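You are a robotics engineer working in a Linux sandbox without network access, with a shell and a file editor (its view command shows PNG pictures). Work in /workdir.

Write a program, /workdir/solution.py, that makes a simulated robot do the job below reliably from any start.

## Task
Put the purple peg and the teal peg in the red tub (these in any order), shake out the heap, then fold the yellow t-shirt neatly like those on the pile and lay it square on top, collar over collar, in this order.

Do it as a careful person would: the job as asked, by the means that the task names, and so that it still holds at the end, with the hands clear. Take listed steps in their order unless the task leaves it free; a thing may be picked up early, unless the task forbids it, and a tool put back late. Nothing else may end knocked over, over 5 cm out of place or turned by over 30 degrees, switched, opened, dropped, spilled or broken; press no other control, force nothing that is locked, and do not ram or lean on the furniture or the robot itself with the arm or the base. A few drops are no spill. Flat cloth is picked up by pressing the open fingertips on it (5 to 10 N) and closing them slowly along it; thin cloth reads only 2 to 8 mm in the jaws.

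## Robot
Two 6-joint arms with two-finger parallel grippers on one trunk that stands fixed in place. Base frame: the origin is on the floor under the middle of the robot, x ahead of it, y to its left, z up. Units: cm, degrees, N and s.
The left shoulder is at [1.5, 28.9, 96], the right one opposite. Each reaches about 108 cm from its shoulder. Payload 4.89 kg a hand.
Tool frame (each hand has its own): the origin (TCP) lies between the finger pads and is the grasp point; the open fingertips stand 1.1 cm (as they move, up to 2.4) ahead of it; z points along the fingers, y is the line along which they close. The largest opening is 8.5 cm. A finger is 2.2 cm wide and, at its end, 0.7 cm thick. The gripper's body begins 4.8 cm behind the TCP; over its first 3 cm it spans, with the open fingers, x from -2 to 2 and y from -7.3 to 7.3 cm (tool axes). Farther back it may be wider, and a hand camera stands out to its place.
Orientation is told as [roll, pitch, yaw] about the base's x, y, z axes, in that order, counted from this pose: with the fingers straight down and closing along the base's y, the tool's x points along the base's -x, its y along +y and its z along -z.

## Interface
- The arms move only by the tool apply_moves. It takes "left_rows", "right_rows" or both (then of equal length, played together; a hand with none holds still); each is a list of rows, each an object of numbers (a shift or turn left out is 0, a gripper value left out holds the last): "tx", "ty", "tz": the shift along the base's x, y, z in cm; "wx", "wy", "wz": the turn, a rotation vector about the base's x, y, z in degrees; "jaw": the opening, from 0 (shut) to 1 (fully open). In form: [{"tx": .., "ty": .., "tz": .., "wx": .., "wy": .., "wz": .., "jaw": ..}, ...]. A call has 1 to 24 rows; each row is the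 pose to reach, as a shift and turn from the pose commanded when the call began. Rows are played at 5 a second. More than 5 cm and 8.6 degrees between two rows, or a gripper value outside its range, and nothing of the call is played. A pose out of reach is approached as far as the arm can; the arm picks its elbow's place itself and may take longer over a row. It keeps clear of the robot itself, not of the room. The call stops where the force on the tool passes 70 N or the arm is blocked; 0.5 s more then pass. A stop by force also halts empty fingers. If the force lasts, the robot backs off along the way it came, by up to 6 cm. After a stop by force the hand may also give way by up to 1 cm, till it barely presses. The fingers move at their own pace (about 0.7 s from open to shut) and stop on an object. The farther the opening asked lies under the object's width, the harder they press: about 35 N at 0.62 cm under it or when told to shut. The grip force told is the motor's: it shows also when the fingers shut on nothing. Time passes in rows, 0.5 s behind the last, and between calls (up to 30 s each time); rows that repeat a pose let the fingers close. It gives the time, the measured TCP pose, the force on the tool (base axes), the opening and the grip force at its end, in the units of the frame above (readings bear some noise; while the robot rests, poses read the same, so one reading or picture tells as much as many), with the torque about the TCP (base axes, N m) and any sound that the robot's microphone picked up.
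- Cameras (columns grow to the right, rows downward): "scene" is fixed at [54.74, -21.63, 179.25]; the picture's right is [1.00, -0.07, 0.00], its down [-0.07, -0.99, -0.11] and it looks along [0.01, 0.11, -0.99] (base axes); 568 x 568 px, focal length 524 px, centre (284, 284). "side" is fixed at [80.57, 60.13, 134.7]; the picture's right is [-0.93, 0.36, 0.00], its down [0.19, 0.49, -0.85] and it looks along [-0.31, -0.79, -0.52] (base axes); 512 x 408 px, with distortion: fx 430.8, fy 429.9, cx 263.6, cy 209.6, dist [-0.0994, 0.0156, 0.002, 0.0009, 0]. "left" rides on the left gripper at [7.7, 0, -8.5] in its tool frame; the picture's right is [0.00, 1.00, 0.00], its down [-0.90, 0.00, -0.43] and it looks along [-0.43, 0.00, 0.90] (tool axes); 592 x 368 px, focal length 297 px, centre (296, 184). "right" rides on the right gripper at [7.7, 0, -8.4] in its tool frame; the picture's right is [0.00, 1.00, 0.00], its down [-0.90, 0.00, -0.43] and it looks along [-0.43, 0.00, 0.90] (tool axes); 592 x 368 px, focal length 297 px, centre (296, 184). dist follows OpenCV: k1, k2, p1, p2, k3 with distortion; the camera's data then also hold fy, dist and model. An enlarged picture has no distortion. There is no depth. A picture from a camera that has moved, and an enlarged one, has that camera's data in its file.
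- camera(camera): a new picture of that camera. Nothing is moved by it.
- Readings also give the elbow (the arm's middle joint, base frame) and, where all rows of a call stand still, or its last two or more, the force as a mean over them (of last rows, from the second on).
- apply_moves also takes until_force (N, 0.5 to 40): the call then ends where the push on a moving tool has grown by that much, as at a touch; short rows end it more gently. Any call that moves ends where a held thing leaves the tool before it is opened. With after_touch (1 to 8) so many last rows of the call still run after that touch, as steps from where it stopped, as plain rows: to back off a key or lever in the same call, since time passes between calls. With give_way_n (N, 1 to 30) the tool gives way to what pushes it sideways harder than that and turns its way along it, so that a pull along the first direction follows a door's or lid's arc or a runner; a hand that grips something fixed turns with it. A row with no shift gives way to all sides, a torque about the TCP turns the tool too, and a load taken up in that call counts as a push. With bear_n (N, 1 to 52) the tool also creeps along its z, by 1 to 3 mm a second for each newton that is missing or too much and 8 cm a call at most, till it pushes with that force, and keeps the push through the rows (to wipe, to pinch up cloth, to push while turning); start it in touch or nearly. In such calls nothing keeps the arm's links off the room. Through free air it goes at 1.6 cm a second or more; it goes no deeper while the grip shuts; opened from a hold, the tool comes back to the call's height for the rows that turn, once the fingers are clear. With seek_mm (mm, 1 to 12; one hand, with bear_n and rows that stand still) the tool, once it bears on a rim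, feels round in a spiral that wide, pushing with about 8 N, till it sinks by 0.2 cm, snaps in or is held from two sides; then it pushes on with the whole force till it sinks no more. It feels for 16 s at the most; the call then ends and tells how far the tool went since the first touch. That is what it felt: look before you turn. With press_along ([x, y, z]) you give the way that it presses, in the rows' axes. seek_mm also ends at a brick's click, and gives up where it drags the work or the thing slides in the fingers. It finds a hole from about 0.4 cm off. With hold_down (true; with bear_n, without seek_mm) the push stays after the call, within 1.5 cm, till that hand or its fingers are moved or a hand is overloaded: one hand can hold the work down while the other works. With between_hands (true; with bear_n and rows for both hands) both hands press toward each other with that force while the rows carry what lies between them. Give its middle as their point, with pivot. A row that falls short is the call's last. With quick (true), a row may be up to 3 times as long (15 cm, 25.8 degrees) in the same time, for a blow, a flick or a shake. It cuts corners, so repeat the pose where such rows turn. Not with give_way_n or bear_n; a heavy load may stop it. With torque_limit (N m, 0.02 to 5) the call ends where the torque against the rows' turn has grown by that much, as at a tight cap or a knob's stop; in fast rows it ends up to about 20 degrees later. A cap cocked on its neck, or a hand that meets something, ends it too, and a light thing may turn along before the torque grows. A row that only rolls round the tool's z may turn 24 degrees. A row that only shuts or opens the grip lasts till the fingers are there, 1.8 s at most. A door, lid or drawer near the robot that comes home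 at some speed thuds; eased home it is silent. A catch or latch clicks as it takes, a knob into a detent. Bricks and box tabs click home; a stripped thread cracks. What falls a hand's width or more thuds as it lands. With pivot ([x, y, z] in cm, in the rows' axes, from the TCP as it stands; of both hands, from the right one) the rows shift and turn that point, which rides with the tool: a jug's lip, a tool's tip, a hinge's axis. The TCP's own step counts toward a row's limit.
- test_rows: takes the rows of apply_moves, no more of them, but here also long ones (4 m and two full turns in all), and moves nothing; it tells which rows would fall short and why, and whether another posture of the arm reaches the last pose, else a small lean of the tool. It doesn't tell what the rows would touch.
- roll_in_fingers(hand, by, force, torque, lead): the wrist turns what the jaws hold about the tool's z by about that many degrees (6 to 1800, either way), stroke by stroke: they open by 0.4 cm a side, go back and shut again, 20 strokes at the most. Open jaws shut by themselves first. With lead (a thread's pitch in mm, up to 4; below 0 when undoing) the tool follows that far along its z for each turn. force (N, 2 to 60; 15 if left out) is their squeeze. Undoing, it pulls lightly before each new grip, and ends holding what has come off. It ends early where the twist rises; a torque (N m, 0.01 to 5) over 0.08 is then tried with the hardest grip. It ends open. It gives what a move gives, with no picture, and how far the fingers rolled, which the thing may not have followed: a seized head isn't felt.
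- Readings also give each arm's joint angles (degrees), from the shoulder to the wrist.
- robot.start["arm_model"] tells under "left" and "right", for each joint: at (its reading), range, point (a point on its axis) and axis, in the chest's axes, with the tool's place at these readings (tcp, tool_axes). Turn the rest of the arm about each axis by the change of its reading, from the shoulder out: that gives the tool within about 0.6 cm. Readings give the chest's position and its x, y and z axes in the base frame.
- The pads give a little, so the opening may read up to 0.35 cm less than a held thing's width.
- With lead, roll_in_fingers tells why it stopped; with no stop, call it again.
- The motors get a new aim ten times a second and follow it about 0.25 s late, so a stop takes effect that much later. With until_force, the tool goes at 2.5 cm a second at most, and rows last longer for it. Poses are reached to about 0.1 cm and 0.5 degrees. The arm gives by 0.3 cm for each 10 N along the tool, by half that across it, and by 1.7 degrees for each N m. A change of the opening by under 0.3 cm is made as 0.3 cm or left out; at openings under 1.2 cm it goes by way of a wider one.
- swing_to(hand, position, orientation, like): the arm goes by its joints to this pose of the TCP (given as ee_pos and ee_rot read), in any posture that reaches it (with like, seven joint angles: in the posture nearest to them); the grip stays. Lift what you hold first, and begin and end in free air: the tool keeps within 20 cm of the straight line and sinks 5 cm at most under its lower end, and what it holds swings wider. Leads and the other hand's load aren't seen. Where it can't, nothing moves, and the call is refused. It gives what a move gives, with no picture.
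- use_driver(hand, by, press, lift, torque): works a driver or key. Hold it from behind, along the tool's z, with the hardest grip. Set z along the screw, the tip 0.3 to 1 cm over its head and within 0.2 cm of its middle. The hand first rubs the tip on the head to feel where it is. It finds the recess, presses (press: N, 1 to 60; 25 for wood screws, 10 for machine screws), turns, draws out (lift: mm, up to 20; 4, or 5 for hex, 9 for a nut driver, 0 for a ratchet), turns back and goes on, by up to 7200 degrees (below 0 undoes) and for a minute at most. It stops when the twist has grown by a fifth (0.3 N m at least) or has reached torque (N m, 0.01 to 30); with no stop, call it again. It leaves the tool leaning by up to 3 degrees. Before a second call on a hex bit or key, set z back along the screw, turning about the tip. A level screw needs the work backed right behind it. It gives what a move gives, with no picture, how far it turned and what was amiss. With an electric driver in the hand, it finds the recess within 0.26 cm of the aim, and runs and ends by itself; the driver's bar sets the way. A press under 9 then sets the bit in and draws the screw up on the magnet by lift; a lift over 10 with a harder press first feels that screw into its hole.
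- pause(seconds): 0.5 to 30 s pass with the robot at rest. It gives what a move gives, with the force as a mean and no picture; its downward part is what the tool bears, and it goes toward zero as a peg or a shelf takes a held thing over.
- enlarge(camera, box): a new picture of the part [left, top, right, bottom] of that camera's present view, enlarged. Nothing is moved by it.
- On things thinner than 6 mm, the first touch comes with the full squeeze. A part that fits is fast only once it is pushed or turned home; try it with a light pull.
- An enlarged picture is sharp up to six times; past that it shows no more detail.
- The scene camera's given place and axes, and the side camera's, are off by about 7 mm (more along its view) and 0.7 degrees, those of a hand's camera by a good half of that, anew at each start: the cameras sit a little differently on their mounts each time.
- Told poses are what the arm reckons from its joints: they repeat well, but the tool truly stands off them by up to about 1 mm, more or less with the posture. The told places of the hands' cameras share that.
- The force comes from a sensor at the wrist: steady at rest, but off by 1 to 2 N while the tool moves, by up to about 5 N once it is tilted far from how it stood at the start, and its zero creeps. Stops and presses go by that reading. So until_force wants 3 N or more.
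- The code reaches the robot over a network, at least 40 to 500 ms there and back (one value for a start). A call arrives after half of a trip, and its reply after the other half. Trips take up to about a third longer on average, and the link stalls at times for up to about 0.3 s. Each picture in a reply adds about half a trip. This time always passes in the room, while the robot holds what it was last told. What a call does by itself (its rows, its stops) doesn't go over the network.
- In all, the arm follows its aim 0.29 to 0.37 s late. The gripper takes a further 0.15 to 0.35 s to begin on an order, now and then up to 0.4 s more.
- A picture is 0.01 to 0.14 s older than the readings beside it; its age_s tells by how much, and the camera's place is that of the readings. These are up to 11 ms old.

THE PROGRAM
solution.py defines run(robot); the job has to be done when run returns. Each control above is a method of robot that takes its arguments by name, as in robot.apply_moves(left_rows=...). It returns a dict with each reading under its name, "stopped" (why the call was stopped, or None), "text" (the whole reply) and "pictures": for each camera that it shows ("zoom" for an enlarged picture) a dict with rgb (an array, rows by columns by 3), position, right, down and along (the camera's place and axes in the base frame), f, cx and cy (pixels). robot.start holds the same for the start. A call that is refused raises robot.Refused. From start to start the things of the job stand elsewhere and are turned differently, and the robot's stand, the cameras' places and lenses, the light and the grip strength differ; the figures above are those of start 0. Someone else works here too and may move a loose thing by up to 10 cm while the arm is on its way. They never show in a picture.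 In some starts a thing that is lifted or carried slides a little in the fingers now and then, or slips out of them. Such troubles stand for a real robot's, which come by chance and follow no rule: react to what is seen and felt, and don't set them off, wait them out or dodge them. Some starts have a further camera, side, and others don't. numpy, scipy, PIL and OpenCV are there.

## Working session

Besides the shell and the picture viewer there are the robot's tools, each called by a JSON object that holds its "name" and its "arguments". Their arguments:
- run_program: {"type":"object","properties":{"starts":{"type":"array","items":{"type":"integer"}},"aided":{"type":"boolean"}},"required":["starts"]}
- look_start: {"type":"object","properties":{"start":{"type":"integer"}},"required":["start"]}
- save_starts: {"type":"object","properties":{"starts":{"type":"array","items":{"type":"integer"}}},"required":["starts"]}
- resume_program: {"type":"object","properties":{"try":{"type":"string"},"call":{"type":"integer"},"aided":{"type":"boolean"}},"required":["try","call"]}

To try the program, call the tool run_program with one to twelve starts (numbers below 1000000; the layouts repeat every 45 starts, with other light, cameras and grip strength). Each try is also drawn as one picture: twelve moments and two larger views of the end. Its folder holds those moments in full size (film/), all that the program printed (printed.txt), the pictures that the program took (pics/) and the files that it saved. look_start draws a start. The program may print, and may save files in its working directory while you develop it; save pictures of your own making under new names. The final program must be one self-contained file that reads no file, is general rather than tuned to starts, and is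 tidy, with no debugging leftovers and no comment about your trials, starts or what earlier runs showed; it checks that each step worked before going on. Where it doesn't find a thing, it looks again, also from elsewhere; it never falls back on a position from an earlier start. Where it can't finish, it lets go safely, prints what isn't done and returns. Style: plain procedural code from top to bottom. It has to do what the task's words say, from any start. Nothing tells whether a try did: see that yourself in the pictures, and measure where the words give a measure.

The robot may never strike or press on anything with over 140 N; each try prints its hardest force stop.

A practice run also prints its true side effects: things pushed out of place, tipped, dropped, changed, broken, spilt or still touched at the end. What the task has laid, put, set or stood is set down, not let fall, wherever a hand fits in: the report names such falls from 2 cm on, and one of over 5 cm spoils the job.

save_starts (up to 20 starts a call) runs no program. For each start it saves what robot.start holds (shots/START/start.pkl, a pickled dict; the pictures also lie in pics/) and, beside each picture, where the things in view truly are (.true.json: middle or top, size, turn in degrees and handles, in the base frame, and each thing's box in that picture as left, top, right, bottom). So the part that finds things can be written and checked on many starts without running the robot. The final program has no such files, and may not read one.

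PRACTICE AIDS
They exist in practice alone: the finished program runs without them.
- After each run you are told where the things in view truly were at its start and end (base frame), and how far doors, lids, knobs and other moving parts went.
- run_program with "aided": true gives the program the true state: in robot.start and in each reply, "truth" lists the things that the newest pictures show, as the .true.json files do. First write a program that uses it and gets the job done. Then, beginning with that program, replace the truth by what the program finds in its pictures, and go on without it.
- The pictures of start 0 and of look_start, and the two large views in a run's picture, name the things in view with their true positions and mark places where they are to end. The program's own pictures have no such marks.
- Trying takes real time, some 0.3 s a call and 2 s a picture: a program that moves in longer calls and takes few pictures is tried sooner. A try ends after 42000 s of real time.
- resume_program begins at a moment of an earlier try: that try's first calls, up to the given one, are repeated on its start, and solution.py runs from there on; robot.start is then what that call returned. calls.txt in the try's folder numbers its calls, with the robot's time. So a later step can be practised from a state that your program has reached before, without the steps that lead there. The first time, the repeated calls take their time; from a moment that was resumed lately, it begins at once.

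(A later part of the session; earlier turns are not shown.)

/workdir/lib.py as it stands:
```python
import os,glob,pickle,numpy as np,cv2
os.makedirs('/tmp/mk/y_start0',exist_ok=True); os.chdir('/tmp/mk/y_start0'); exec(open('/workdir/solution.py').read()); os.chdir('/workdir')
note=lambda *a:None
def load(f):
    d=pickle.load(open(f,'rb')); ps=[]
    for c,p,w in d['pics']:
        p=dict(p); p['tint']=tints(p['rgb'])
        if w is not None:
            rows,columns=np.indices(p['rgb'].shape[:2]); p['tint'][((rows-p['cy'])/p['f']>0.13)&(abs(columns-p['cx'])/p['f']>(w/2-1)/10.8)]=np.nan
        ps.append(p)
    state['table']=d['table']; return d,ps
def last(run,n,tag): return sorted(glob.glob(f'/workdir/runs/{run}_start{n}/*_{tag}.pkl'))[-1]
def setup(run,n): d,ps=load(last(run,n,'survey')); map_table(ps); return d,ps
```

{"name": "run_program", "arguments": {"starts": [498,506,525,528,520,524,526,527,529,497,514,516], "aided": true}}

```text
start 498: the program ran to its end; ended at 303 s after 143 calls; force stops 0; side effects: none; picture: runs/021_start498/film.png
truly, at the start (base frame, cm): purple peg middle [72.6, -30.4, 74.8], turned -32.0 degrees; red tub top [52.5, 0.8, 74.4], turned 107.0 degrees; teal peg middle [88.3, -33.4, 74.8], turned 13.0 degrees; yellow t-shirt middle [84.4, -7.6, 77.2], its own corners (two of the hem, then the upper outer ends) [[79.2, -13.5, 74.1], [83.6, -7.8, 74.1], [94.8, -11.1, 74.1], [75.1, -6.1, 74.1]], the middle of its top edge [91.9, -3.3, 74.5], 20% lying open; small washing basket middle [73.9, 23.7, 78.2], turned -135.0 degrees; red tub middle [52.5, 0.8, 75.5], turned -73.0 degrees
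truly, at the end (base frame, cm): purple peg middle [54.6, -0.6, 75.2], turned -77.0 degrees; red tub top [52.4, 0.8, 74.4], turned 107.0 degrees; teal peg middle [50.5, 2.1, 75.2], turned -74.0 degrees; yellow t-shirt middle [107.6, -50.2, 79.5], its own corners (two of the hem, then the upper outer ends) [[113.7, -42.3, 78.9], [115.9, -47.2, 79.0], [107.6, -46.7, 81.2], [108.0, -46.1, 79.7]], the middle of its top edge [116.0, -43.5, 78.3], 25% lying open; folded blue t-shirt middle [108.4, -49.7, 77.1], turned -54.0 degrees; folded green t-shirt middle [109.3, -49.3, 75.0], turned -56.0 degrees

start 506: the program ran to its end; ended at 301 s after 152 calls; force stops 0; side effects: none; picture: runs/021_start506/film.png
truly, at the start (base frame, cm): purple peg middle [77.9, -20.0, 74.8], turned -48.0 degrees; red tub top [51.4, 14.1, 74.4], turned 129.0 degrees; teal peg middle [89.1, -23.2, 74.8], turned 39.0 degrees; yellow t-shirt middle [85.3, 4.8, 77.2], its own corners (two of the hem, then the upper outer ends) [[90.5, 10.7, 74.1], [86.1, 5.0, 74.1], [74.9, 8.2, 74.1], [94.6, 3.2, 74.1]], the middle of its top edge [77.8, 0.4, 74.5], 21% lying open; red tub middle [51.4, 14.1, 75.5], turned -51.0 degrees; small washing basket middle [79.6, 37.5, 78.2], turned -146.0 degrees
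truly, at the end (base frame, cm): purple peg middle [53.9, 13.9, 75.2], turned -54.0 degrees; red tub top [51.4, 14.1, 74.4], turned 129.0 degrees; teal peg middle [49.2, 14.6, 75.2], turned -51.0 degrees; yellow t-shirt middle [107.0, -32.9, 79.6], its own corners (two of the hem, then the upper outer ends) [[113.5, -27.1, 79.5], [114.3, -30.9, 79.0], [109.8, -26.0, 80.9], [115.1, -33.1, 79.8]], the middle of its top edge [113.8, -22.7, 78.3], 27% lying open; folded blue t-shirt middle [109.9, -31.9, 77.1], turned -54.0 degrees; folded green t-shirt middle [110.8, -31.4, 75.0], turned -57.0 degrees

start 525: the program ran to its end; ended at 307 s after 147 calls; force stops 0; side effects: none; picture: runs/021_start525/film.png
truly, at the start (base frame, cm): purple peg middle [77.1, -16.2, 74.8], turned -179.0 degrees; red tub top [55.1, 17.0, 74.4], turned 113.0 degrees; teal peg middle [87.4, -20.4, 74.8], turned -68.0 degrees; yellow t-shirt middle [84.4, 6.5, 77.2], its own corners (two of the hem, then the upper outer ends) [[79.2, 0.6, 74.1], [83.6, 6.3, 74.1], [94.8, 3.1, 74.1], [75.1, 8.1, 74.1]], the middle of its top edge [91.9, 10.9, 74.5], 20% lying open; small washing basket middle [75.0, 37.9, 78.2], turned -138.0 degrees; red tub middle [55.1, 17.0, 75.5], turned -67.0 degrees
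truly, at the end (base frame, cm): purple peg middle [57.3, 16.3, 75.2], turned 108.0 degrees; red tub top [54.9, 17.0, 74.4], turned 113.0 degrees; teal peg middle [52.9, 18.3, 75.2], turned -66.0 degrees; yellow t-shirt middle [105.2, -34.6, 79.6], its own corners (two of the hem, then the upper outer ends) [[112.1, -28.4, 78.4], [110.0, -34.0, 78.9], [111.2, -36.0, 79.6], [110.7, -34.0, 79.2]], the middle of its top edge [115.2, -26.1, 78.3], 26% lying open; folded blue t-shirt middle [109.1, -32.6, 77.1], turned -66.0 degrees; folded green t-shirt middle [109.5, -31.7, 75.0], turned -68.0 degrees; red tub middle [54.9, 17.0, 75.5], turned -67.0 degrees; small washing basket middle [75.0, 37.9, 78.2], turned -138.0 degrees
Not done: lay it square on the pile (an edge of the shirt lies 3.6 cm off the pile's).

start 528: the program ran to its end; ended at 373 s after 158 calls; force stops 0; side effects: none; picture: runs/021_start528/film.png
truly, at the start (base frame, cm): purple peg middle [74.9, -24.6, 74.8], turned -46.0 degrees; red tub top [52.1, 4.5, 74.4], turned 106.0 degrees; teal peg middle [89.0, -27.2, 74.8], turned 12.0 degrees; yellow t-shirt middle [85.3, -2.3, 77.2], its own corners (two of the hem, then the upper outer ends) [[90.5, 3.6, 74.1], [86.1, -2.1, 74.1], [74.9, 1.2, 74.1], [94.6, -3.8, 74.1]], the middle of its top edge [77.8, -6.6, 74.5], 21% lying open; red tub middle [52.1, 4.5, 75.5], turned -74.0 degrees; small washing basket middle [77.8, 28.4, 78.2], turned -120.0 degrees
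truly, at the end (base frame, cm): purple peg middle [54.0, 3.5, 75.2], turned -78.0 degrees; red tub top [52.0, 4.4, 74.4], turned 106.0 degrees; teal peg middle [49.9, 5.9, 75.2], turned -75.0 degrees; yellow t-shirt middle [105.4, -43.6, 79.6], its own corners (two of the hem, then the upper outer ends) [[113.9, -38.4, 79.1], [113.5, -40.1, 79.3], [106.7, -37.4, 80.5], [112.7, -45.6, 79.1]], the middle of its top edge [115.4, -37.8, 78.3], 25% lying open; folded blue t-shirt middle [108.1, -43.4, 77.1], turned -70.0 degrees; folded green t-shirt middle [108.5, -42.0, 75.0], turned -68.0 degrees

start 520: the program ran to its end; ended at 366 s after 156 calls; force stops 0; side effects: none; picture: runs/021_start520/film.png
truly, at the start (base frame, cm): purple peg middle [78.1, -17.7, 74.8], turned -144.0 degrees; red tub top [52.3, 13.0, 74.4], turned 155.0 degrees; teal peg middle [87.7, -25.1, 74.8], turned -92.0 degrees; yellow t-shirt middle [85.3, 4.8, 77.2], its own corners (two of the hem, then the upper outer ends) [[90.5, 10.7, 74.1], [86.1, 5.0, 74.1], [74.9, 8.2, 74.1], [94.6, 3.2, 74.1]], the middle of its top edge [77.8, 0.4, 74.5], 21% lying open; small washing basket middle [75.4, 37.7, 78.2], turned -140.0 degrees; red tub middle [52.3, 13.0, 75.5], turned -25.0 degrees
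truly, at the end (base frame, cm): purple peg middle [54.7, 14.4, 75.2], turned 150.0 degrees; red tub top [52.3, 13.1, 74.4], turned 155.0 degrees; teal peg middle [49.9, 13.0, 75.2], turned -24.0 degrees; yellow t-shirt middle [106.7, -38.8, 79.4], its own corners (two of the hem, then the upper outer ends) [[111.7, -31.1, 78.3], [112.9, -36.7, 78.7], [109.1, -33.3, 80.0], [115.7, -33.8, 78.3]], the middle of its top edge [115.7, -30.5, 78.3], 28% lying open; folded blue t-shirt middle [108.3, -35.8, 77.1], turned -42.0 degrees; folded green t-shirt middle [108.7, -34.7, 75.0], turned -45.0 degrees; small washing basket middle [75.4, 37.7, 78.2], turned -140.0 degrees
Not done: lay it square on the pile (an edge of the shirt lies 3.1 cm off the pile's).

start 524: the program ran to its end; ended at 350 s after 153 calls; force stops 0; side effects: none; picture: runs/021_start524/film.png
truly, at the start (base frame, cm): purple peg middle [74.4, -32.9, 74.8], turned -101.0 degrees; red tub top [56.0, -7.0, 74.4], turned 114.0 degrees; teal peg middle [86.7, -34.9, 74.8], turned -43.0 degrees; yellow t-shirt middle [84.4, -7.6, 77.2], its own corners (two of the hem, then the upper outer ends) [[79.2, -13.5, 74.1], [83.6, -7.8, 74.1], [94.8, -11.1, 74.1], [75.1, -6.1, 74.1]], the middle of its top edge [91.9, -3.3, 74.5], 20% lying open; red tub middle [56.0, -7.0, 75.5], turned -66.0 degrees; small washing basket middle [75.5, 20.5, 78.2], turned -118.0 degrees
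truly, at the end (base frame, cm): purple peg middle [57.9, -7.7, 75.2], turned 109.0 degrees; red tub top [55.6, -6.8, 74.4], turned 115.0 degrees; teal peg middle [53.2, -5.9, 75.2], turned -66.0 degrees; yellow t-shirt middle [110.1, -50.7, 79.6], its own corners (two of the hem, then the upper outer ends) [[109.2, -41.0, 80.6], [116.0, -44.5, 79.1], [121.5, -48.4, 78.4], [110.9, -49.6, 80.5]], the middle of its top edge [110.7, -40.0, 80.7], 27% lying open; folded blue t-shirt middle [110.6, -49.9, 77.1], turned -23.0 degrees; folded green t-shirt middle [110.6, -48.8, 75.0], turned -26.0 degrees

start 526: the program ran to its end; ended at 329 s after 156 calls; force stops 0; side effects: none; picture: runs/021_start526/film.png
truly, at the start (base frame, cm): purple peg middle [75.0, -18.5, 74.8], turned -43.0 degrees; red tub top [49.8, 13.8, 74.4], turned 118.0 degrees; teal peg middle [88.2, -21.9, 74.8], turned 37.0 degrees; yellow t-shirt middle [84.4, 6.5, 77.2], its own corners (two of the hem, then the upper outer ends) [[79.2, 0.6, 74.1], [83.6, 6.3, 74.1], [94.8, 3.1, 74.1], [75.1, 8.1, 74.1]], the middle of its top edge [91.9, 10.9, 74.5], 20% lying open; small washing basket middle [72.9, 37.1, 78.2], turned -138.0 degrees; red tub middle [49.8, 13.8, 75.5], turned -62.0 degrees
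truly, at the end (base frame, cm): purple peg middle [52.3, 13.1, 75.2], turned -64.0 degrees; red tub top [49.9, 13.8, 74.4], turned 118.0 degrees; teal peg middle [47.9, 14.4, 75.2], turned -62.0 degrees; yellow t-shirt middle [106.0, -40.3, 79.5], its own corners (two of the hem, then the upper outer ends) [[111.4, -31.0, 78.8], [113.4, -35.3, 78.9], [105.6, -37.8, 80.3], [107.2, -35.0, 79.0]], the middle of its top edge [112.5, -31.5, 79.2], 26% lying open; folded blue t-shirt middle [107.8, -38.0, 77.1], turned -40.0 degrees; folded green t-shirt middle [108.0, -36.6, 75.0], turned -42.0 degrees; small washing basket middle [72.9, 37.1, 78.2], turned -138.0 degrees
Not done: lay it square on the pile (an edge of the shirt lies 3.1 cm off the pile's).

start 527: the program ran to its end; ended at 456 s after 190 calls; force stops 1, the hardest at 108 N; side effects: none; picture: runs/021_start527/film.png
truly, at the start (base frame, cm): purple peg middle [68.2, -18.9, 74.8], turned 10.0 degrees; red tub top [49.0, 7.9, 74.4], turned 122.0 degrees; teal peg middle [87.5, -28.2, 74.8], turned 44.0 degrees; yellow t-shirt middle [81.8, 1.2, 77.2], its own corners (two of the hem, then the upper outer ends) [[87.0, 7.2, 74.1], [82.5, 1.4, 74.1], [71.3, 4.7, 74.1], [91.1, -0.3, 74.1]], the middle of its top edge [74.2, -3.1, 74.5], 21% lying open; small washing basket middle [74.9, 32.7, 78.2], turned -115.0 degrees; red tub middle [49.0, 7.9, 75.5], turned -58.0 degrees
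truly, at the end (base frame, cm): purple peg middle [51.4, 7.4, 75.2], turned -61.0 degrees; red tub top [49.0, 7.9, 74.4], turned 122.0 degrees; teal peg middle [46.8, 8.9, 75.2], turned -58.0 degrees; yellow t-shirt middle [74.0, -2.7, 74.7], its own corners (two of the hem, then the upper outer ends) [[95.8, -18.4, 74.2], [94.7, 13.3, 74.2], [62.4, 19.7, 74.6], [65.2, -26.5, 74.0]], the middle of its top edge [67.3, -1.6, 74.2], 82% lying open; small washing basket middle [70.4, 33.0, 78.2], turned -118.0 degrees; red tub middle [49.0, 7.9, 75.5], turned -58.0 degrees; folded blue t-shirt middle [106.7, -33.5, 77.1], turned -38.0 degrees; folded green t-shirt middle [106.9, -32.0, 75.0], turned -40.0 degrees
Not done: shake out the heap, fold the t-shirt, lay it square on the pile (the shirt would not lie flat).

start 529: the program ran to its end; ended at 355 s after 153 calls; force stops 0; side effects: none; picture: runs/021_start529/film.png
truly, at the start (base frame, cm): purple peg middle [71.8, -33.0, 74.8], turned 65.0 degrees; red tub top [52.4, -6.6, 74.4], turned 114.0 degrees; teal peg middle [85.8, -39.1, 74.8], turned 25.0 degrees; yellow t-shirt middle [81.8, -12.9, 77.2], its own corners (two of the hem, then the upper outer ends) [[87.0, -7.0, 74.1], [82.5, -12.7, 74.1], [71.3, -9.4, 74.1], [91.1, -14.5, 74.1]], the middle of its top edge [74.2, -17.2, 74.5], 21% lying open; red tub middle [52.4, -6.6, 75.5], turned -66.0 degrees; small washing basket middle [73.4, 19.8, 78.2], turned -137.0 degrees
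truly, at the end (base frame, cm): purple peg middle [54.1, -7.8, 75.2], turned -73.0 degrees; red tub top [51.9, -6.7, 74.4], turned 114.0 degrees; teal peg middle [49.4, -5.9, 75.2], turned -67.0 degrees; yellow t-shirt middle [100.7, -52.6, 79.7], its own corners (two of the hem, then the upper outer ends) [[107.6, -49.7, 79.0], [107.8, -54.8, 78.7], [105.1, -50.1, 81.0], [107.1, -53.2, 79.9]], the middle of its top edge [112.8, -50.1, 78.3], 26% lying open; folded blue t-shirt middle [101.3, -50.0, 77.1], turned -79.0 degrees; folded green t-shirt middle [104.6, -48.2, 75.0], turned -67.0 degrees

start 497: the program ran to its end; ended at 305 s after 153 calls; force stops 0; side effects: none; picture: runs/021_start497/film.png
truly, at the start (base frame, cm): purple peg middle [66.6, -20.3, 74.8], turned -48.0 degrees; red tub top [50.4, 10.1, 74.4], turned 167.0 degrees; teal peg middle [83.8, -27.2, 74.8], turned -8.0 degrees; yellow t-shirt middle [81.8, 1.2, 77.2], its own corners (two of the hem, then the upper outer ends) [[87.0, 7.2, 74.1], [82.5, 1.4, 74.1], [71.3, 4.7, 74.1], [91.1, -0.3, 74.1]], the middle of its top edge [74.2, -3.1, 74.5], 21% lying open; red tub middle [50.4, 10.1, 75.5], turned -13.0 degrees; small washing basket middle [74.2, 32.7, 78.2], turned -119.0 degrees
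truly, at the end (base frame, cm): purple peg middle [52.5, 11.3, 75.2], turned -18.0 degrees; red tub top [50.4, 10.0, 74.4], turned 167.0 degrees; teal peg middle [48.1, 9.1, 75.2], turned -13.0 degrees; yellow t-shirt middle [105.1, -41.8, 79.5], its own corners (two of the hem, then the upper outer ends) [[106.8, -32.2, 78.7], [113.0, -37.7, 78.6], [108.7, -37.3, 78.7], [109.0, -39.2, 79.1]], the middle of its top edge [110.8, -30.7, 78.3], 28% lying open; folded blue t-shirt middle [106.0, -40.9, 77.1], turned -33.0 degrees; folded green t-shirt middle [105.9, -39.3, 75.0], turned -36.0 degrees; small washing basket middle [74.2, 32.7, 78.2], turned -119.0 degrees

start 514: the program ran to its end; ended at 306 s after 143 calls; force stops 0; side effects: none; picture: runs/021_start514/film.png
truly, at the start (base frame, cm): purple peg middle [64.4, -28.0, 74.8], turned 173.0 degrees; red tub top [43.2, -3.8, 74.4], turned 128.0 degrees; teal peg middle [79.3, -36.1, 74.8], turned 69.0 degrees; yellow t-shirt middle [74.7, -5.8, 77.2], its own corners (two of the hem, then the upper outer ends) [[79.9, 0.1, 74.1], [75.5, -5.6, 74.1], [64.3, -2.4, 74.1], [84.0, -7.4, 74.1]], the middle of its top edge [67.2, -10.2, 74.5], 21% lying open; red tub middle [43.2, -3.8, 75.5], turned -52.0 degrees; small washing basket middle [66.7, 26.2, 78.2], turned -124.0 degrees
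truly, at the end (base frame, cm): purple peg middle [45.0, -4.3, 75.2], turned 120.0 degrees; red tub top [42.8, -4.1, 74.4], turned 129.0 degrees; teal peg middle [40.0, -3.7, 75.2], turned -52.0 degrees; yellow t-shirt middle [95.2, -48.8, 79.5], its own corners (two of the hem, then the upper outer ends) [[100.7, -41.2, 80.3], [103.7, -47.1, 79.7], [95.4, -45.4, 81.1], [101.9, -48.7, 79.9]], the middle of its top edge [103.2, -40.9, 78.7], 26% lying open; folded blue t-shirt middle [95.7, -48.1, 77.1], turned -53.0 degrees; folded green t-shirt middle [97.1, -46.3, 75.0], turned -49.0 degrees; small washing basket middle [66.7, 26.2, 78.2], turned -124.0 degrees

start 516: the program ran to its end; ended at 308 s after 142 calls; force stops 0; side effects: none; picture: runs/021_start516/film.png
truly, at the start (base frame, cm): purple peg middle [67.3, -24.8, 74.8], turned 68.0 degrees; red tub top [43.7, 3.7, 74.4], turned 145.0 degrees; teal peg middle [79.6, -27.3, 74.8], turned 92.0 degrees; yellow t-shirt middle [78.2, -2.3, 77.2], its own corners (two of the hem, then the upper outer ends) [[83.5, 3.6, 74.1], [79.0, -2.1, 74.1], [67.8, 1.2, 74.1], [87.5, -3.8, 74.1]], the middle of its top edge [70.7, -6.6, 74.5], 21% lying open; red tub middle [43.7, 3.7, 75.5], turned -35.0 degrees; small washing basket middle [72.5, 30.5, 78.2], turned -141.0 degrees
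truly, at the end (base frame, cm): purple peg middle [45.9, 3.9, 75.2], turned -39.0 degrees; red tub top [43.6, 3.6, 74.4], turned 145.0 degrees; teal peg middle [40.8, 3.6, 75.2], turned 144.0 degrees; yellow t-shirt middle [99.7, -39.3, 79.5], its own corners (two of the hem, then the upper outer ends) [[104.2, -30.3, 78.5], [106.0, -32.8, 79.3], [98.1, -34.8, 80.8], [104.2, -37.4, 79.7]], the middle of its top edge [103.5, -28.7, 78.4], 27% lying open; folded blue t-shirt middle [101.2, -37.6, 77.1], turned -25.0 degrees; folded green t-shirt middle [101.1, -36.4, 75.0], turned -27.0 degrees; small washing basket middle [72.5, 30.5, 78.2], turned -141.0 degrees
```

```bash
cd /workdir; cat score.py | head -60; python3 score.py runs/021_* | cut -c1-250
```

```text
"""score.py run [starts]: the laid shirt in the frame of the true pile"""
import sys,re
exec(open('/workdir/lib.py').read())
from ortho import sheet
def frame_view(p,c,ax,z,s=11,hw=16,hl=17):
    v,u=np.indices((2*hl*s,2*hw*s)); W=c+((hl-v/s)[...,None]*ax+(hw-u/s)[...,None]*left_of(ax))
    r=np.dstack([W,np.full(u.shape,z)])-p['position']; d=r@p['along']
    return cv2.remap(p['rgb'],(p['cx']+p['f']*(r@p['right'])/d).astype('f4'),(p['cy']+p['f']*(r@p['down'])/d).astype('f4'),cv2.INTER_CUBIC)
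ims=[]
for run in sys.argv[1].split(','):
  for dname in sorted(glob.glob(f'/workdir/runs/{run}_start*'),key=lambda s:int(s.split('start')[-1])):
    n=dname.split('start')[-1]
    if len(sys.argv)>2 and n not in sys.argv[2].split(','): continue
    fs=sorted(glob.glob(dname+'/*_laid.pkl'))
    if not fs: print(n,'-'); continue
    setup(run,n)
    for f in (fs[:1] if run=='012' else fs):
        d,ps=load(f); pile=d['pile']; b=(d['truth'] or {}).get('folded blue t-shirt')
        first=pickle.load(open(sorted(glob.glob(dname+'/*_pile.pkl'))[-1],'rb'))['truth']; b=(first or {}).get('folded blue t-shirt')
        c,ax=(np.array(b['centre'][:2]),heading(b['yaw']+90)) if b else (pile['middle'],pile['axis'])
        m=find_folded(ps,pile["height"]+1.0); P=(cells(m)-c)@axes_of(ax).T
        lo,hi=P.min(0)-.12,P.max(0)+.12; plo,phi=np.percentile(P,2,0),np.percentile(P,98,0); r=rectangle(P)
        t=(d['truth'] or {}).get('yellow t-shirt'); nk=axes_of(ax)@(np.array(t['neck'][:2])-c) if t else np.zeros(2)
        e=[-lo[0]-11.45,hi[0]-11.45,hi[1]-9.45,-lo[1]-9.45]
        txt='%.1fx%.1f f%+.1f c%+.1f l%+.1f r%+.1f fill%.2f'%(hi[1]-lo[1],hi[0]-lo[0],*e,len(P)*CELL**2/np.prod(hi-lo))
        print(run,n.ljust(4),txt,'own %.1fx%.1f a%+.0f fill %.2f'%(r['width'],r['length'],wrap(angle_of(r['axis']),90),len(P)*CELL**2/(r['width']+.25)/(r['length']+.25)),'out %.1f'%max((plo-lo).max(),(hi-phi).max()),'neck',nk.round(1),t and (round(t['neck'][2]-78.2,1),round(t['top_z']-78.2,1)),'seen pile off',(axes_of(ax)@(pile['middle']-c)).round(1),round(wrap(angle_of(pile['axis'])-angle_of(ax)),1))
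        s=9; im=frame_view(ps[-1] if 'last' in sys.argv else ps[0],c,ax,d['table']+pile['height']+1.0,s).copy(); px=lambda q:(int((16-q[1])*s),int((17-q[0])*s))
        cv2.rectangle(im,px((11.45,9.45)),px((-11.45,-9.45)),(0,0,0),1)
        if t:
            for q in t['own_corners']+[t['neck']]: cv2.circle(im,px(axes_of(ax)@(np.array(q[:2])-c)),2,(255,0,255),1)
        cv2.putText(im,run+'/'+n,(3,12),0,.42,(200,0,200)); cv2.putText(im,txt,(1,im.shape[0]-4),0,.37,(0,0,0)); ims.append(im)
sheet(ims,6 if len(ims)>12 else 4)Traceback (most recent call last):
  File "/workdir/score.py", line 32, in <module>
    sheet(ims,6 if len(ims)>12 else 4)
    ~~~~~^^^^^^^^^^^^^^^^^^^^^^^^^^^^^
  File "/workdir/ortho.py", line 24, in sheet
    h=max(i.shape[0] for i in ims); w=max(i.shape[1] for i in ims)
ValueError: max() iterable argument is empty
```

```bash
cd /workdir; for d in runs/021_*; do f=$(find $d -name log.txt); echo "== $d"; grep -h "^MISHAP\|^MISSED\|^DRAG\|^corner\|^TUG\|^misfit\|^drawn\|^TROUBLE\|^inset\|^tuck\|^area\|^path" $f | cut -c1-200; done
```

```text
== runs/021_start497
MISSED the fingers caught no cloth
area 767.1 610.9
tuck left 1.099
tuck right 1.388
inset 2.3
path miss 1.071 slant 32.01 21.49 reach 107.6
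DRAG [112.4 -36.5  88.1  -6.1  42.2  10.2   0. ] error -13.25 miss 1.071 swerve 2.087
corner 1 [8.9 7.2]
corner -1 [10.5  8.4]
TUG 1 [-1.5  0.1] [ 97.8 -43.7  78.  -29.2   3.5  -2.    0. ] [ 96.1 -46.3  79.2 -29.2   3.5  -2.    0. ]
corner 1 [11.   7.9]
corner -1 [11.  8.]
misfit 1.787 [11.7  9.3 11.3 11.2]
== runs/021_start498
area 915.6 621.5
tuck left 0.3629
tuck right 0.01595
inset 2.3
path miss 8.357 slant 50.71 39.12 reach 108.8
DRAG [114.7 -46.6  88.5 -10.4  57.9   8.9   0. ] error -17.11 miss 8.364 swerve 0.2734
drawn 0.07052
corner 1 [8.9 6.4]
corner -1 [9.8 8. ]
TUG 1 [-1.5  1. ] [100.6 -50.4  78.6 -53.6   9.5 -12.9   0. ] [ 97.5 -51.4  79.6 -53.6   9.5 -12.9   0. ]
corner 1 [10.6  7.7]
corner -1 [11.4  6.9]
misfit 1.262 [11.9  9.  10.1  9.2]
== runs/021_start506
MISHAP the peg is not in the fingers
area 801.9 583.4
tuck left 0.3944
tuck right 1.598
inset 2.3
path miss 17.02 slant 54.46 34.3 reach 108.8
DRAG [113.9 -28.   88.6  -3.2  56.6  11.1   0. ] error -10.6 miss 17.09 swerve -1.5
drawn 0.242
corner 1 [11.8  3.1]
corner -1 [ 9.5 10. ]
TUG 1 [-0.  4.] [101.2 -36.1  78.7 -35.1  13.1  -9.2   0. ] [ 97.9 -34.2  79.7 -35.1  13.1  -9.2   0. ]
corner 1 [12.7  7.4]
corner -1 [12.5  6.5]
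misfit 2.325 [13.3  7.5  8.9 11.5]
== runs/021_start514
area 927.8 604.9
tuck left 0.8052
tuck right 1.607
inset 2.3
path miss 0.861 slant 36.71 5.615 reach 100.4
DRAG [103.9 -46.1  88.4 -15.9  23.7   7.2   0. ] error -11.84 miss 0.8611 swerve 1.807
drawn -1.283
corner 1 [8.1 6.6]
corner -1 [10.3  8.3]
TUG 1 [-2.2  0.7] [ 88.3 -48.9  78.2 -47.3   0.    0.    0. ] [ 85.1 -51.1  79.5 -47.3   0.    0.    0. ]
corner 1 [10.5  7.7]
corner -1 [11.6  7.4]
misfit 1.05 [12.   9.3 10.2  9.6]
== runs/021_start516
area 843.6 601.5
tuck left 1.171
tuck right 1.784
inset 2.3
path miss 0.5506 slant 25.48 7.972 reach 100.3
DRAG [105.4 -33.1  88.6  -5.4  22.1  10.4   0. ] error -6.754 miss 0.5506 swerve 0.6225
corner 1 [8.4 6.9]
corner -1 [11.2  7.1]
TUG 1 [-1.8  0.4] [ 93.  -40.8  78.5 -24.5   0.    0.    0. ] [ 91.2 -43.8  79.7 -24.5   0.    0.    0. ]
corner 1 [11.3  7.7]
corner -1 [12.5  6.6]
misfit 2.072 [12.6  9.   9.  11. ]
== runs/021_start520
area 911.3 594.9
tuck left 1.386
tuck right 1.257
inset 2.3
path miss 4.864 slant 46.78 42.74 reach 108.8
DRAG [114.4 -32.9  88.4  -2.7  56.6  11.2   0. ] error -12.19 miss 4.866 swerve 0.3561
drawn -0.1036
corner 1 [7.5 4.2]
corner -1 [10.6  7.8]
TUG 1 [-2.6  3. ] [102.4 -37.8  78.6 -41.1  15.1 -13.2   0. ] [ 97.4 -38.9  79.5 -41.1  15.1 -13.2   0. ]
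corner 1 [10.8  8. ]
corner -1 [13.9  4.5]
TUG -1 [-0.  -2.7] [104.2 -47.6  78.7 -40.2  18.3 -15.5   0. ] [105.  -50.4  79.5 -40.2  23.3 -15.5   0. ]
corner 1 [12.5  6.5]
corner -1 [13.6  5.8]
misfit 3.146 [14.2 11.5  9.   9.4]
TROUBLE an edge of the shirt lies 3.1 cm off the pile's Traceback (most recent call last):
== runs/021_start524
area 865.2 599.2
tuck left 4.014
tuck right 1.361
inset 5.3
path miss 7.381 slant 54.76 25.92 reach 108.8
DRAG [114.8 -44.2  88.4  10.   53.7   4.6   0. ] error -22.63 miss 7.386 swerve 2.066
drawn -0.07456
corner 1 [7.1 6.6]
corner -1 [8.9 7.6]
TUG 1 [-3.1  0.7] [105.1 -53.3  78.7 -23.9  21.9  -9.7   0. ] [102.6 -57.4  79.5 -23.9  21.9  -9.7   0. ]
corner 1 [11.5  7.5]
corner -1 [10.   6.9]
misfit 1.712 [12.1 10.  10.7 11. ]
== runs/021_start525
area 815.4 610.5
tuck left 0.08201
tuck right 0.5748
inset 2.3
path miss 20.62 slant 67.11 35.95 reach 108.8
DRAG [114.3 -31.6  88.4  -4.1  56.8  10.8   0. ] error -8.219 miss 20.73 swerve -1.5
drawn 0.2929
corner 1 [13.5  2. ]
corner -1 [10.7 11. ]
TUG 1 [0.  5.3] [ 98.2 -37.   78.4 -45.1   5.6  -5.7   0. ] [ 94.8 -33.4  79.5 -45.1   5.6  -5.7   0. ]
corner 1 [13.8  6.6]
corner -1 [13.8  7.5]
misfit 3.616 [14.9  8.3  8.3 10.3]
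TROUBLE an edge of the shirt lies 3.6 cm off the pile's Traceback (most recent call last):
== runs/021_start526
area 786 593.2
tuck left -0.4376
tuck right 1.074
inset 2.3
path miss 3.386 slant 39.86 35.88 reach 108.8
DRAG [114.5 -33.8  88.5  -2.3  56.5  11.4   0. ] error -16.75 miss 3.387 swerve 2.095
drawn -0.05813
corner 1 [8.4 6. ]
corner -1 [9.8 7.4]
TUG 1 [-1.8  1.2] [100.6 -40.3  78.6 -39.9   9.2  -7.7   0. ] [ 97.6 -42.1  79.6 -39.9   9.2  -7.7   0. ]
corner 1 [11.2  7.9]
corner -1 [12.9  5.7]
TUG -1 [ 0.  -1.5] [104.9 -48.9  78.8 -31.3  20.5 -12.5   0. ] [105.  -51.1  79.6 -31.3  20.5 -12.5   0. ]
corner 1 [12.9  6.8]
corner -1 [13.6  7. ]
misfit 3.087 [13.9  9.1  8.   8.7]
TROUBLE an edge of the shirt lies 3.1 cm off the pile's Traceback (most recent call last):
== runs/021_start527
MISHAP the cloth slipped out of the fingers
MISHAP the cloth slipped out of the fingers
area 453 0
area 846.6 612.5
area 705.6 612.5
area 910.5 0
MISHAP the swing was cut short
TROUBLE the shirt would not lie flat Traceback (most recent call last):
== runs/021_start528
MISHAP the peg is not in the fingers
area 947.3 581.2
tuck left 0.822
tuck right 1.153
inset 2.3
path miss 14.92 slant 64.73 35.01 reach 108.8
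DRAG [114.8 -43.5  88.5  -9.3  57.7   9.2   0. ] error -12.86 miss 14.96 swerve -1.5
drawn 0.6263
corner 1 [11.2  4.3]
corner -1 [10.2  8.8]
TUG 1 [0.  2.8] [ 98.5 -44.5  78.5 -54.6   4.6  -6.5   0. ] [ 96.  -42.9  79.6 -54.6   4.6  -6.5   0. ]
corner 1 [12.1  7.4]
corner -1 [11.9  6.6]
misfit 1.764 [12.4  7.6  9.2 10.2]
== runs/021_start529
area 840.6 612.2
tuck left 0.1982
tuck right 1.831
inset 2.3
path miss 6.639 slant 73.24 44.57 reach 108.8
DRAG [114.3 -52.8  88.5  -9.2  57.7   9.3   0. ] error -28.18 miss 6.643 swerve 3.773
drawn -3.805
corner 1 [1.8 5.3]
corner -1 [6.3 7.9]
TUG 1 [-6.  2.] [100.2 -49.3  78.7 -65.1   8.4 -18.1   0. ] [ 92.5 -50.9  79.6 -65.1   8.4 -18.1   0. ]
drawn 2.447
corner 1 [9.1 8.2]
corner -1 [12.   4.7]
TUG -1 [-0.  -2.6] [ 95.4 -61.1  78.4 -66.7   1.6  -3.7   0. ] [ 95.1 -64.   79.6 -66.7   1.6  -3.7   0. ]
drawn 2.448
corner 1 [9.2 8. ]
corner -1 [13.   5.9]
misfit 1.952 [13.2  9.2 10.9  8.3]
```

```bash
cd /workdir; python3 score.py 021 | cut -c1-250
```

```text
021 497  20.5x24.2 f-0.6 c+1.8 l+0.6 r+1.1 fill0.83 own 20.2x24.0 a+2 fill 0.83 out 1.5 neck [12.7 -0.3] (-0.7, 4.2) seen pile off [ 0.3 -0.3] 0.5
021 497  21.4x23.9 f+0.1 c+0.9 l+1.8 r+0.6 fill0.82 own 20.7x23.6 a+10 fill 0.84 out 1.5 neck [11.2  1.5] (0.1, 3.8) seen pile off [ 0.3 -0.3] 0.5
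021 498  19.2x22.2 f-1.1 c+0.4 l-1.0 r+1.3 fill0.81 own 19.0x21.4 a-3 fill 0.83 out 1.5 neck [11.8 -1. ] (-0.4, 3.8) seen pile off [ 0.2 -0.6] 0.6
021 498  19.1x22.8 f+0.4 c-0.6 l-0.5 r+0.7 fill0.83 own 18.9x22.5 a-0 fill 0.84 out 1.2 neck [9.8 0.5] (0.1, 3.8) seen pile off [ 0.2 -0.6] 0.6
021 506  22.5x24.2 f+0.9 c+0.4 l+2.1 r+1.5 fill0.68 own 18.9x23.6 a+17 fill 0.81 out 1.9 neck [10.   4.1] (0.1, 4.2) seen pile off [0.1 0.1] 0.2
021 506  19.9x23.4 f+2.1 c-1.6 l+2.6 r-1.6 fill0.80 own 18.9x23.5 a+11 fill 0.82 out 1.8 neck [8.6 5.2] (0.1, 3.9) seen pile off [0.1 0.1] 0.2
021 514  19.4x23.1 f+0.4 c-0.2 l-1.7 r+2.2 fill0.84 own 19.2x22.2 a-4 fill 0.86 out 1.3 neck [11.  -1.8] (-1.2, 4.0) seen pile off [-0.8 -0.8] 1.5
021 514  19.4x23.1 f+1.7 c-1.6 l-0.3 r+0.9 fill0.87 own 19.3x22.3 a-3 fill 0.88 out 1.3 neck [ 9.2 -0.1] (0.5, 3.8) seen pile off [-0.8 -0.8] 1.5
021 516  20.6x23.5 f+0.0 c+0.5 l+0.8 r+0.9 fill0.81 own 20.5x22.8 a-7 fill 0.82 out 1.5 neck [11.4 -0.3] (0.0, 4.2) seen pile off [0.2 0. ] 1.1
021 516  20.8x22.7 f+1.4 c-1.6 l+2.0 r-0.1 fill0.83 own 20.4x22.3 a-4 fill 0.84 out 1.3 neck [9.  1.7] (0.2, 3.7) seen pile off [0.2 0. ] 1.1
021 520  20.4x24.2 f-0.3 c+1.5 l-1.1 r+2.6 fill0.73 own 21.4x21.9 a-10 fill 0.75 out 1.6 neck [12.5 -3.3] (-2.2, 4.0) seen pile off [0.3 0.1] 0.6
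021 520  21.9x25.5 f+3.0 c-0.4 l+1.1 r+1.9 fill0.75 own 21.8x24.5 a-5 fill 0.76 out 1.7 neck [10.  -1.1] (0.1, 4.3) seen pile off [0.3 0.1] 0.6
021 520  21.8x24.2 f+2.7 c-1.3 l+0.4 r+2.4 fill0.74 own 21.1x24.2 a+9 fill 0.75 out 1.6 neck [ 9.1 -1.8] (0.1, 3.3) seen pile off [0.3 0.1] 0.6
021 524  20.7x24.0 f-1.0 c+2.1 l-1.1 r+2.9 fill0.77 own 21.3x21.7 a-11 fill 0.81 out 1.8 neck [13.   1.3] (-0.1, 3.8) seen pile off [ 0.  -0.7] 0.8
021 524  21.9x23.8 f+0.8 c+0.1 l+1.3 r+1.7 fill0.75 own 21.4x22.4 a+8 fill 0.80 out 2.1 neck [9.2 3.8] (2.5, 4.8) seen pile off [ 0.  -0.7] 0.8
021 525  22.8x24.7 f+2.9 c-1.1 l+1.2 r+2.6 fill0.64 own 16.7x25.1 a+26 fill 0.84 out 2.1 neck [8.8 3.9] (0.1, 4.4) seen pile off [-0.2 -0. ] 0.1
021 525  19.3x24.0 f+3.9 c-2.8 l+1.1 r-0.7 fill0.80 own 18.5x23.8 a+6 fill 0.83 out 1.5 neck [8.5 3.2] (0.1, 4.3) seen pile off [-0.2 -0. ] 0.1
021 526  18.3x22.2 f-1.2 c+0.5 l-0.9 r+0.3 fill0.80 own 18.2x21.7 a-5 fill 0.80 out 1.3 neck [11.9 -0. ] (-0.3, 4.1) seen pile off [0.2 0. ] 0.9
021 526  19.3x23.4 f+1.7 c-1.2 l+0.5 r-0.2 fill0.78 own 19.1x22.8 a-5 fill 0.79 out 1.5 neck [9.6 1.4] (1.1, 4.0) seen pile off [0.2 0. ] 0.9
021 526  18.6x22.1 f+1.8 c-2.6 l-0.4 r+0.1 fill0.75 own 18.2x21.4 a+7 fill 0.77 out 1.9 neck [8.1 0.5] (1.0, 4.1) seen pile off [0.2 0. ] 0.9
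527 -
021 528  19.2x23.2 f+0.8 c-0.5 l+0.5 r-0.2 fill0.74 own 18.1x21.5 a+9 fill 0.82 out 2.0 neck [10.   0.8] (0.1, 4.7) seen pile off [-0.2 -0. ] 0.5
021 528  18.6x22.7 f+1.4 c-1.7 l+1.1 r-1.4 fill0.82 own 18.0x22.2 a+9 fill 0.84 out 1.8 neck [8.9 1.5] (0.1, 3.8) seen pile off [-0.2 -0. ] 0.5
021 529  17.3x23.3 f-1.1 c+1.5 l-5.1 r+3.6 fill0.77 own 17.1x23.0 a-0 fill 0.78 out 1.3 neck [12.5 -6.6] (-3.3, 4.5) seen pile off [-3.3 -2. ] 1.2
021 529  18.6x24.8 f+4.8 c-2.9 l-2.5 r+2.2 fill0.77 own 18.3x24.6 a+0 fill 0.77 out 1.8 neck [ 7.4 -4.2] (0.1, 4.8) seen pile off [-3.3 -2. ] 1.2
021 529  18.4x25.1 f+5.4 c-3.1 l-2.9 r+2.3 fill0.79 own 18.1x24.8 a-0 fill 0.79 out 1.7 neck [ 7.4 -4.7] (0.1, 4.2) seen pile off [-3.3 -2. ] 1.2
```

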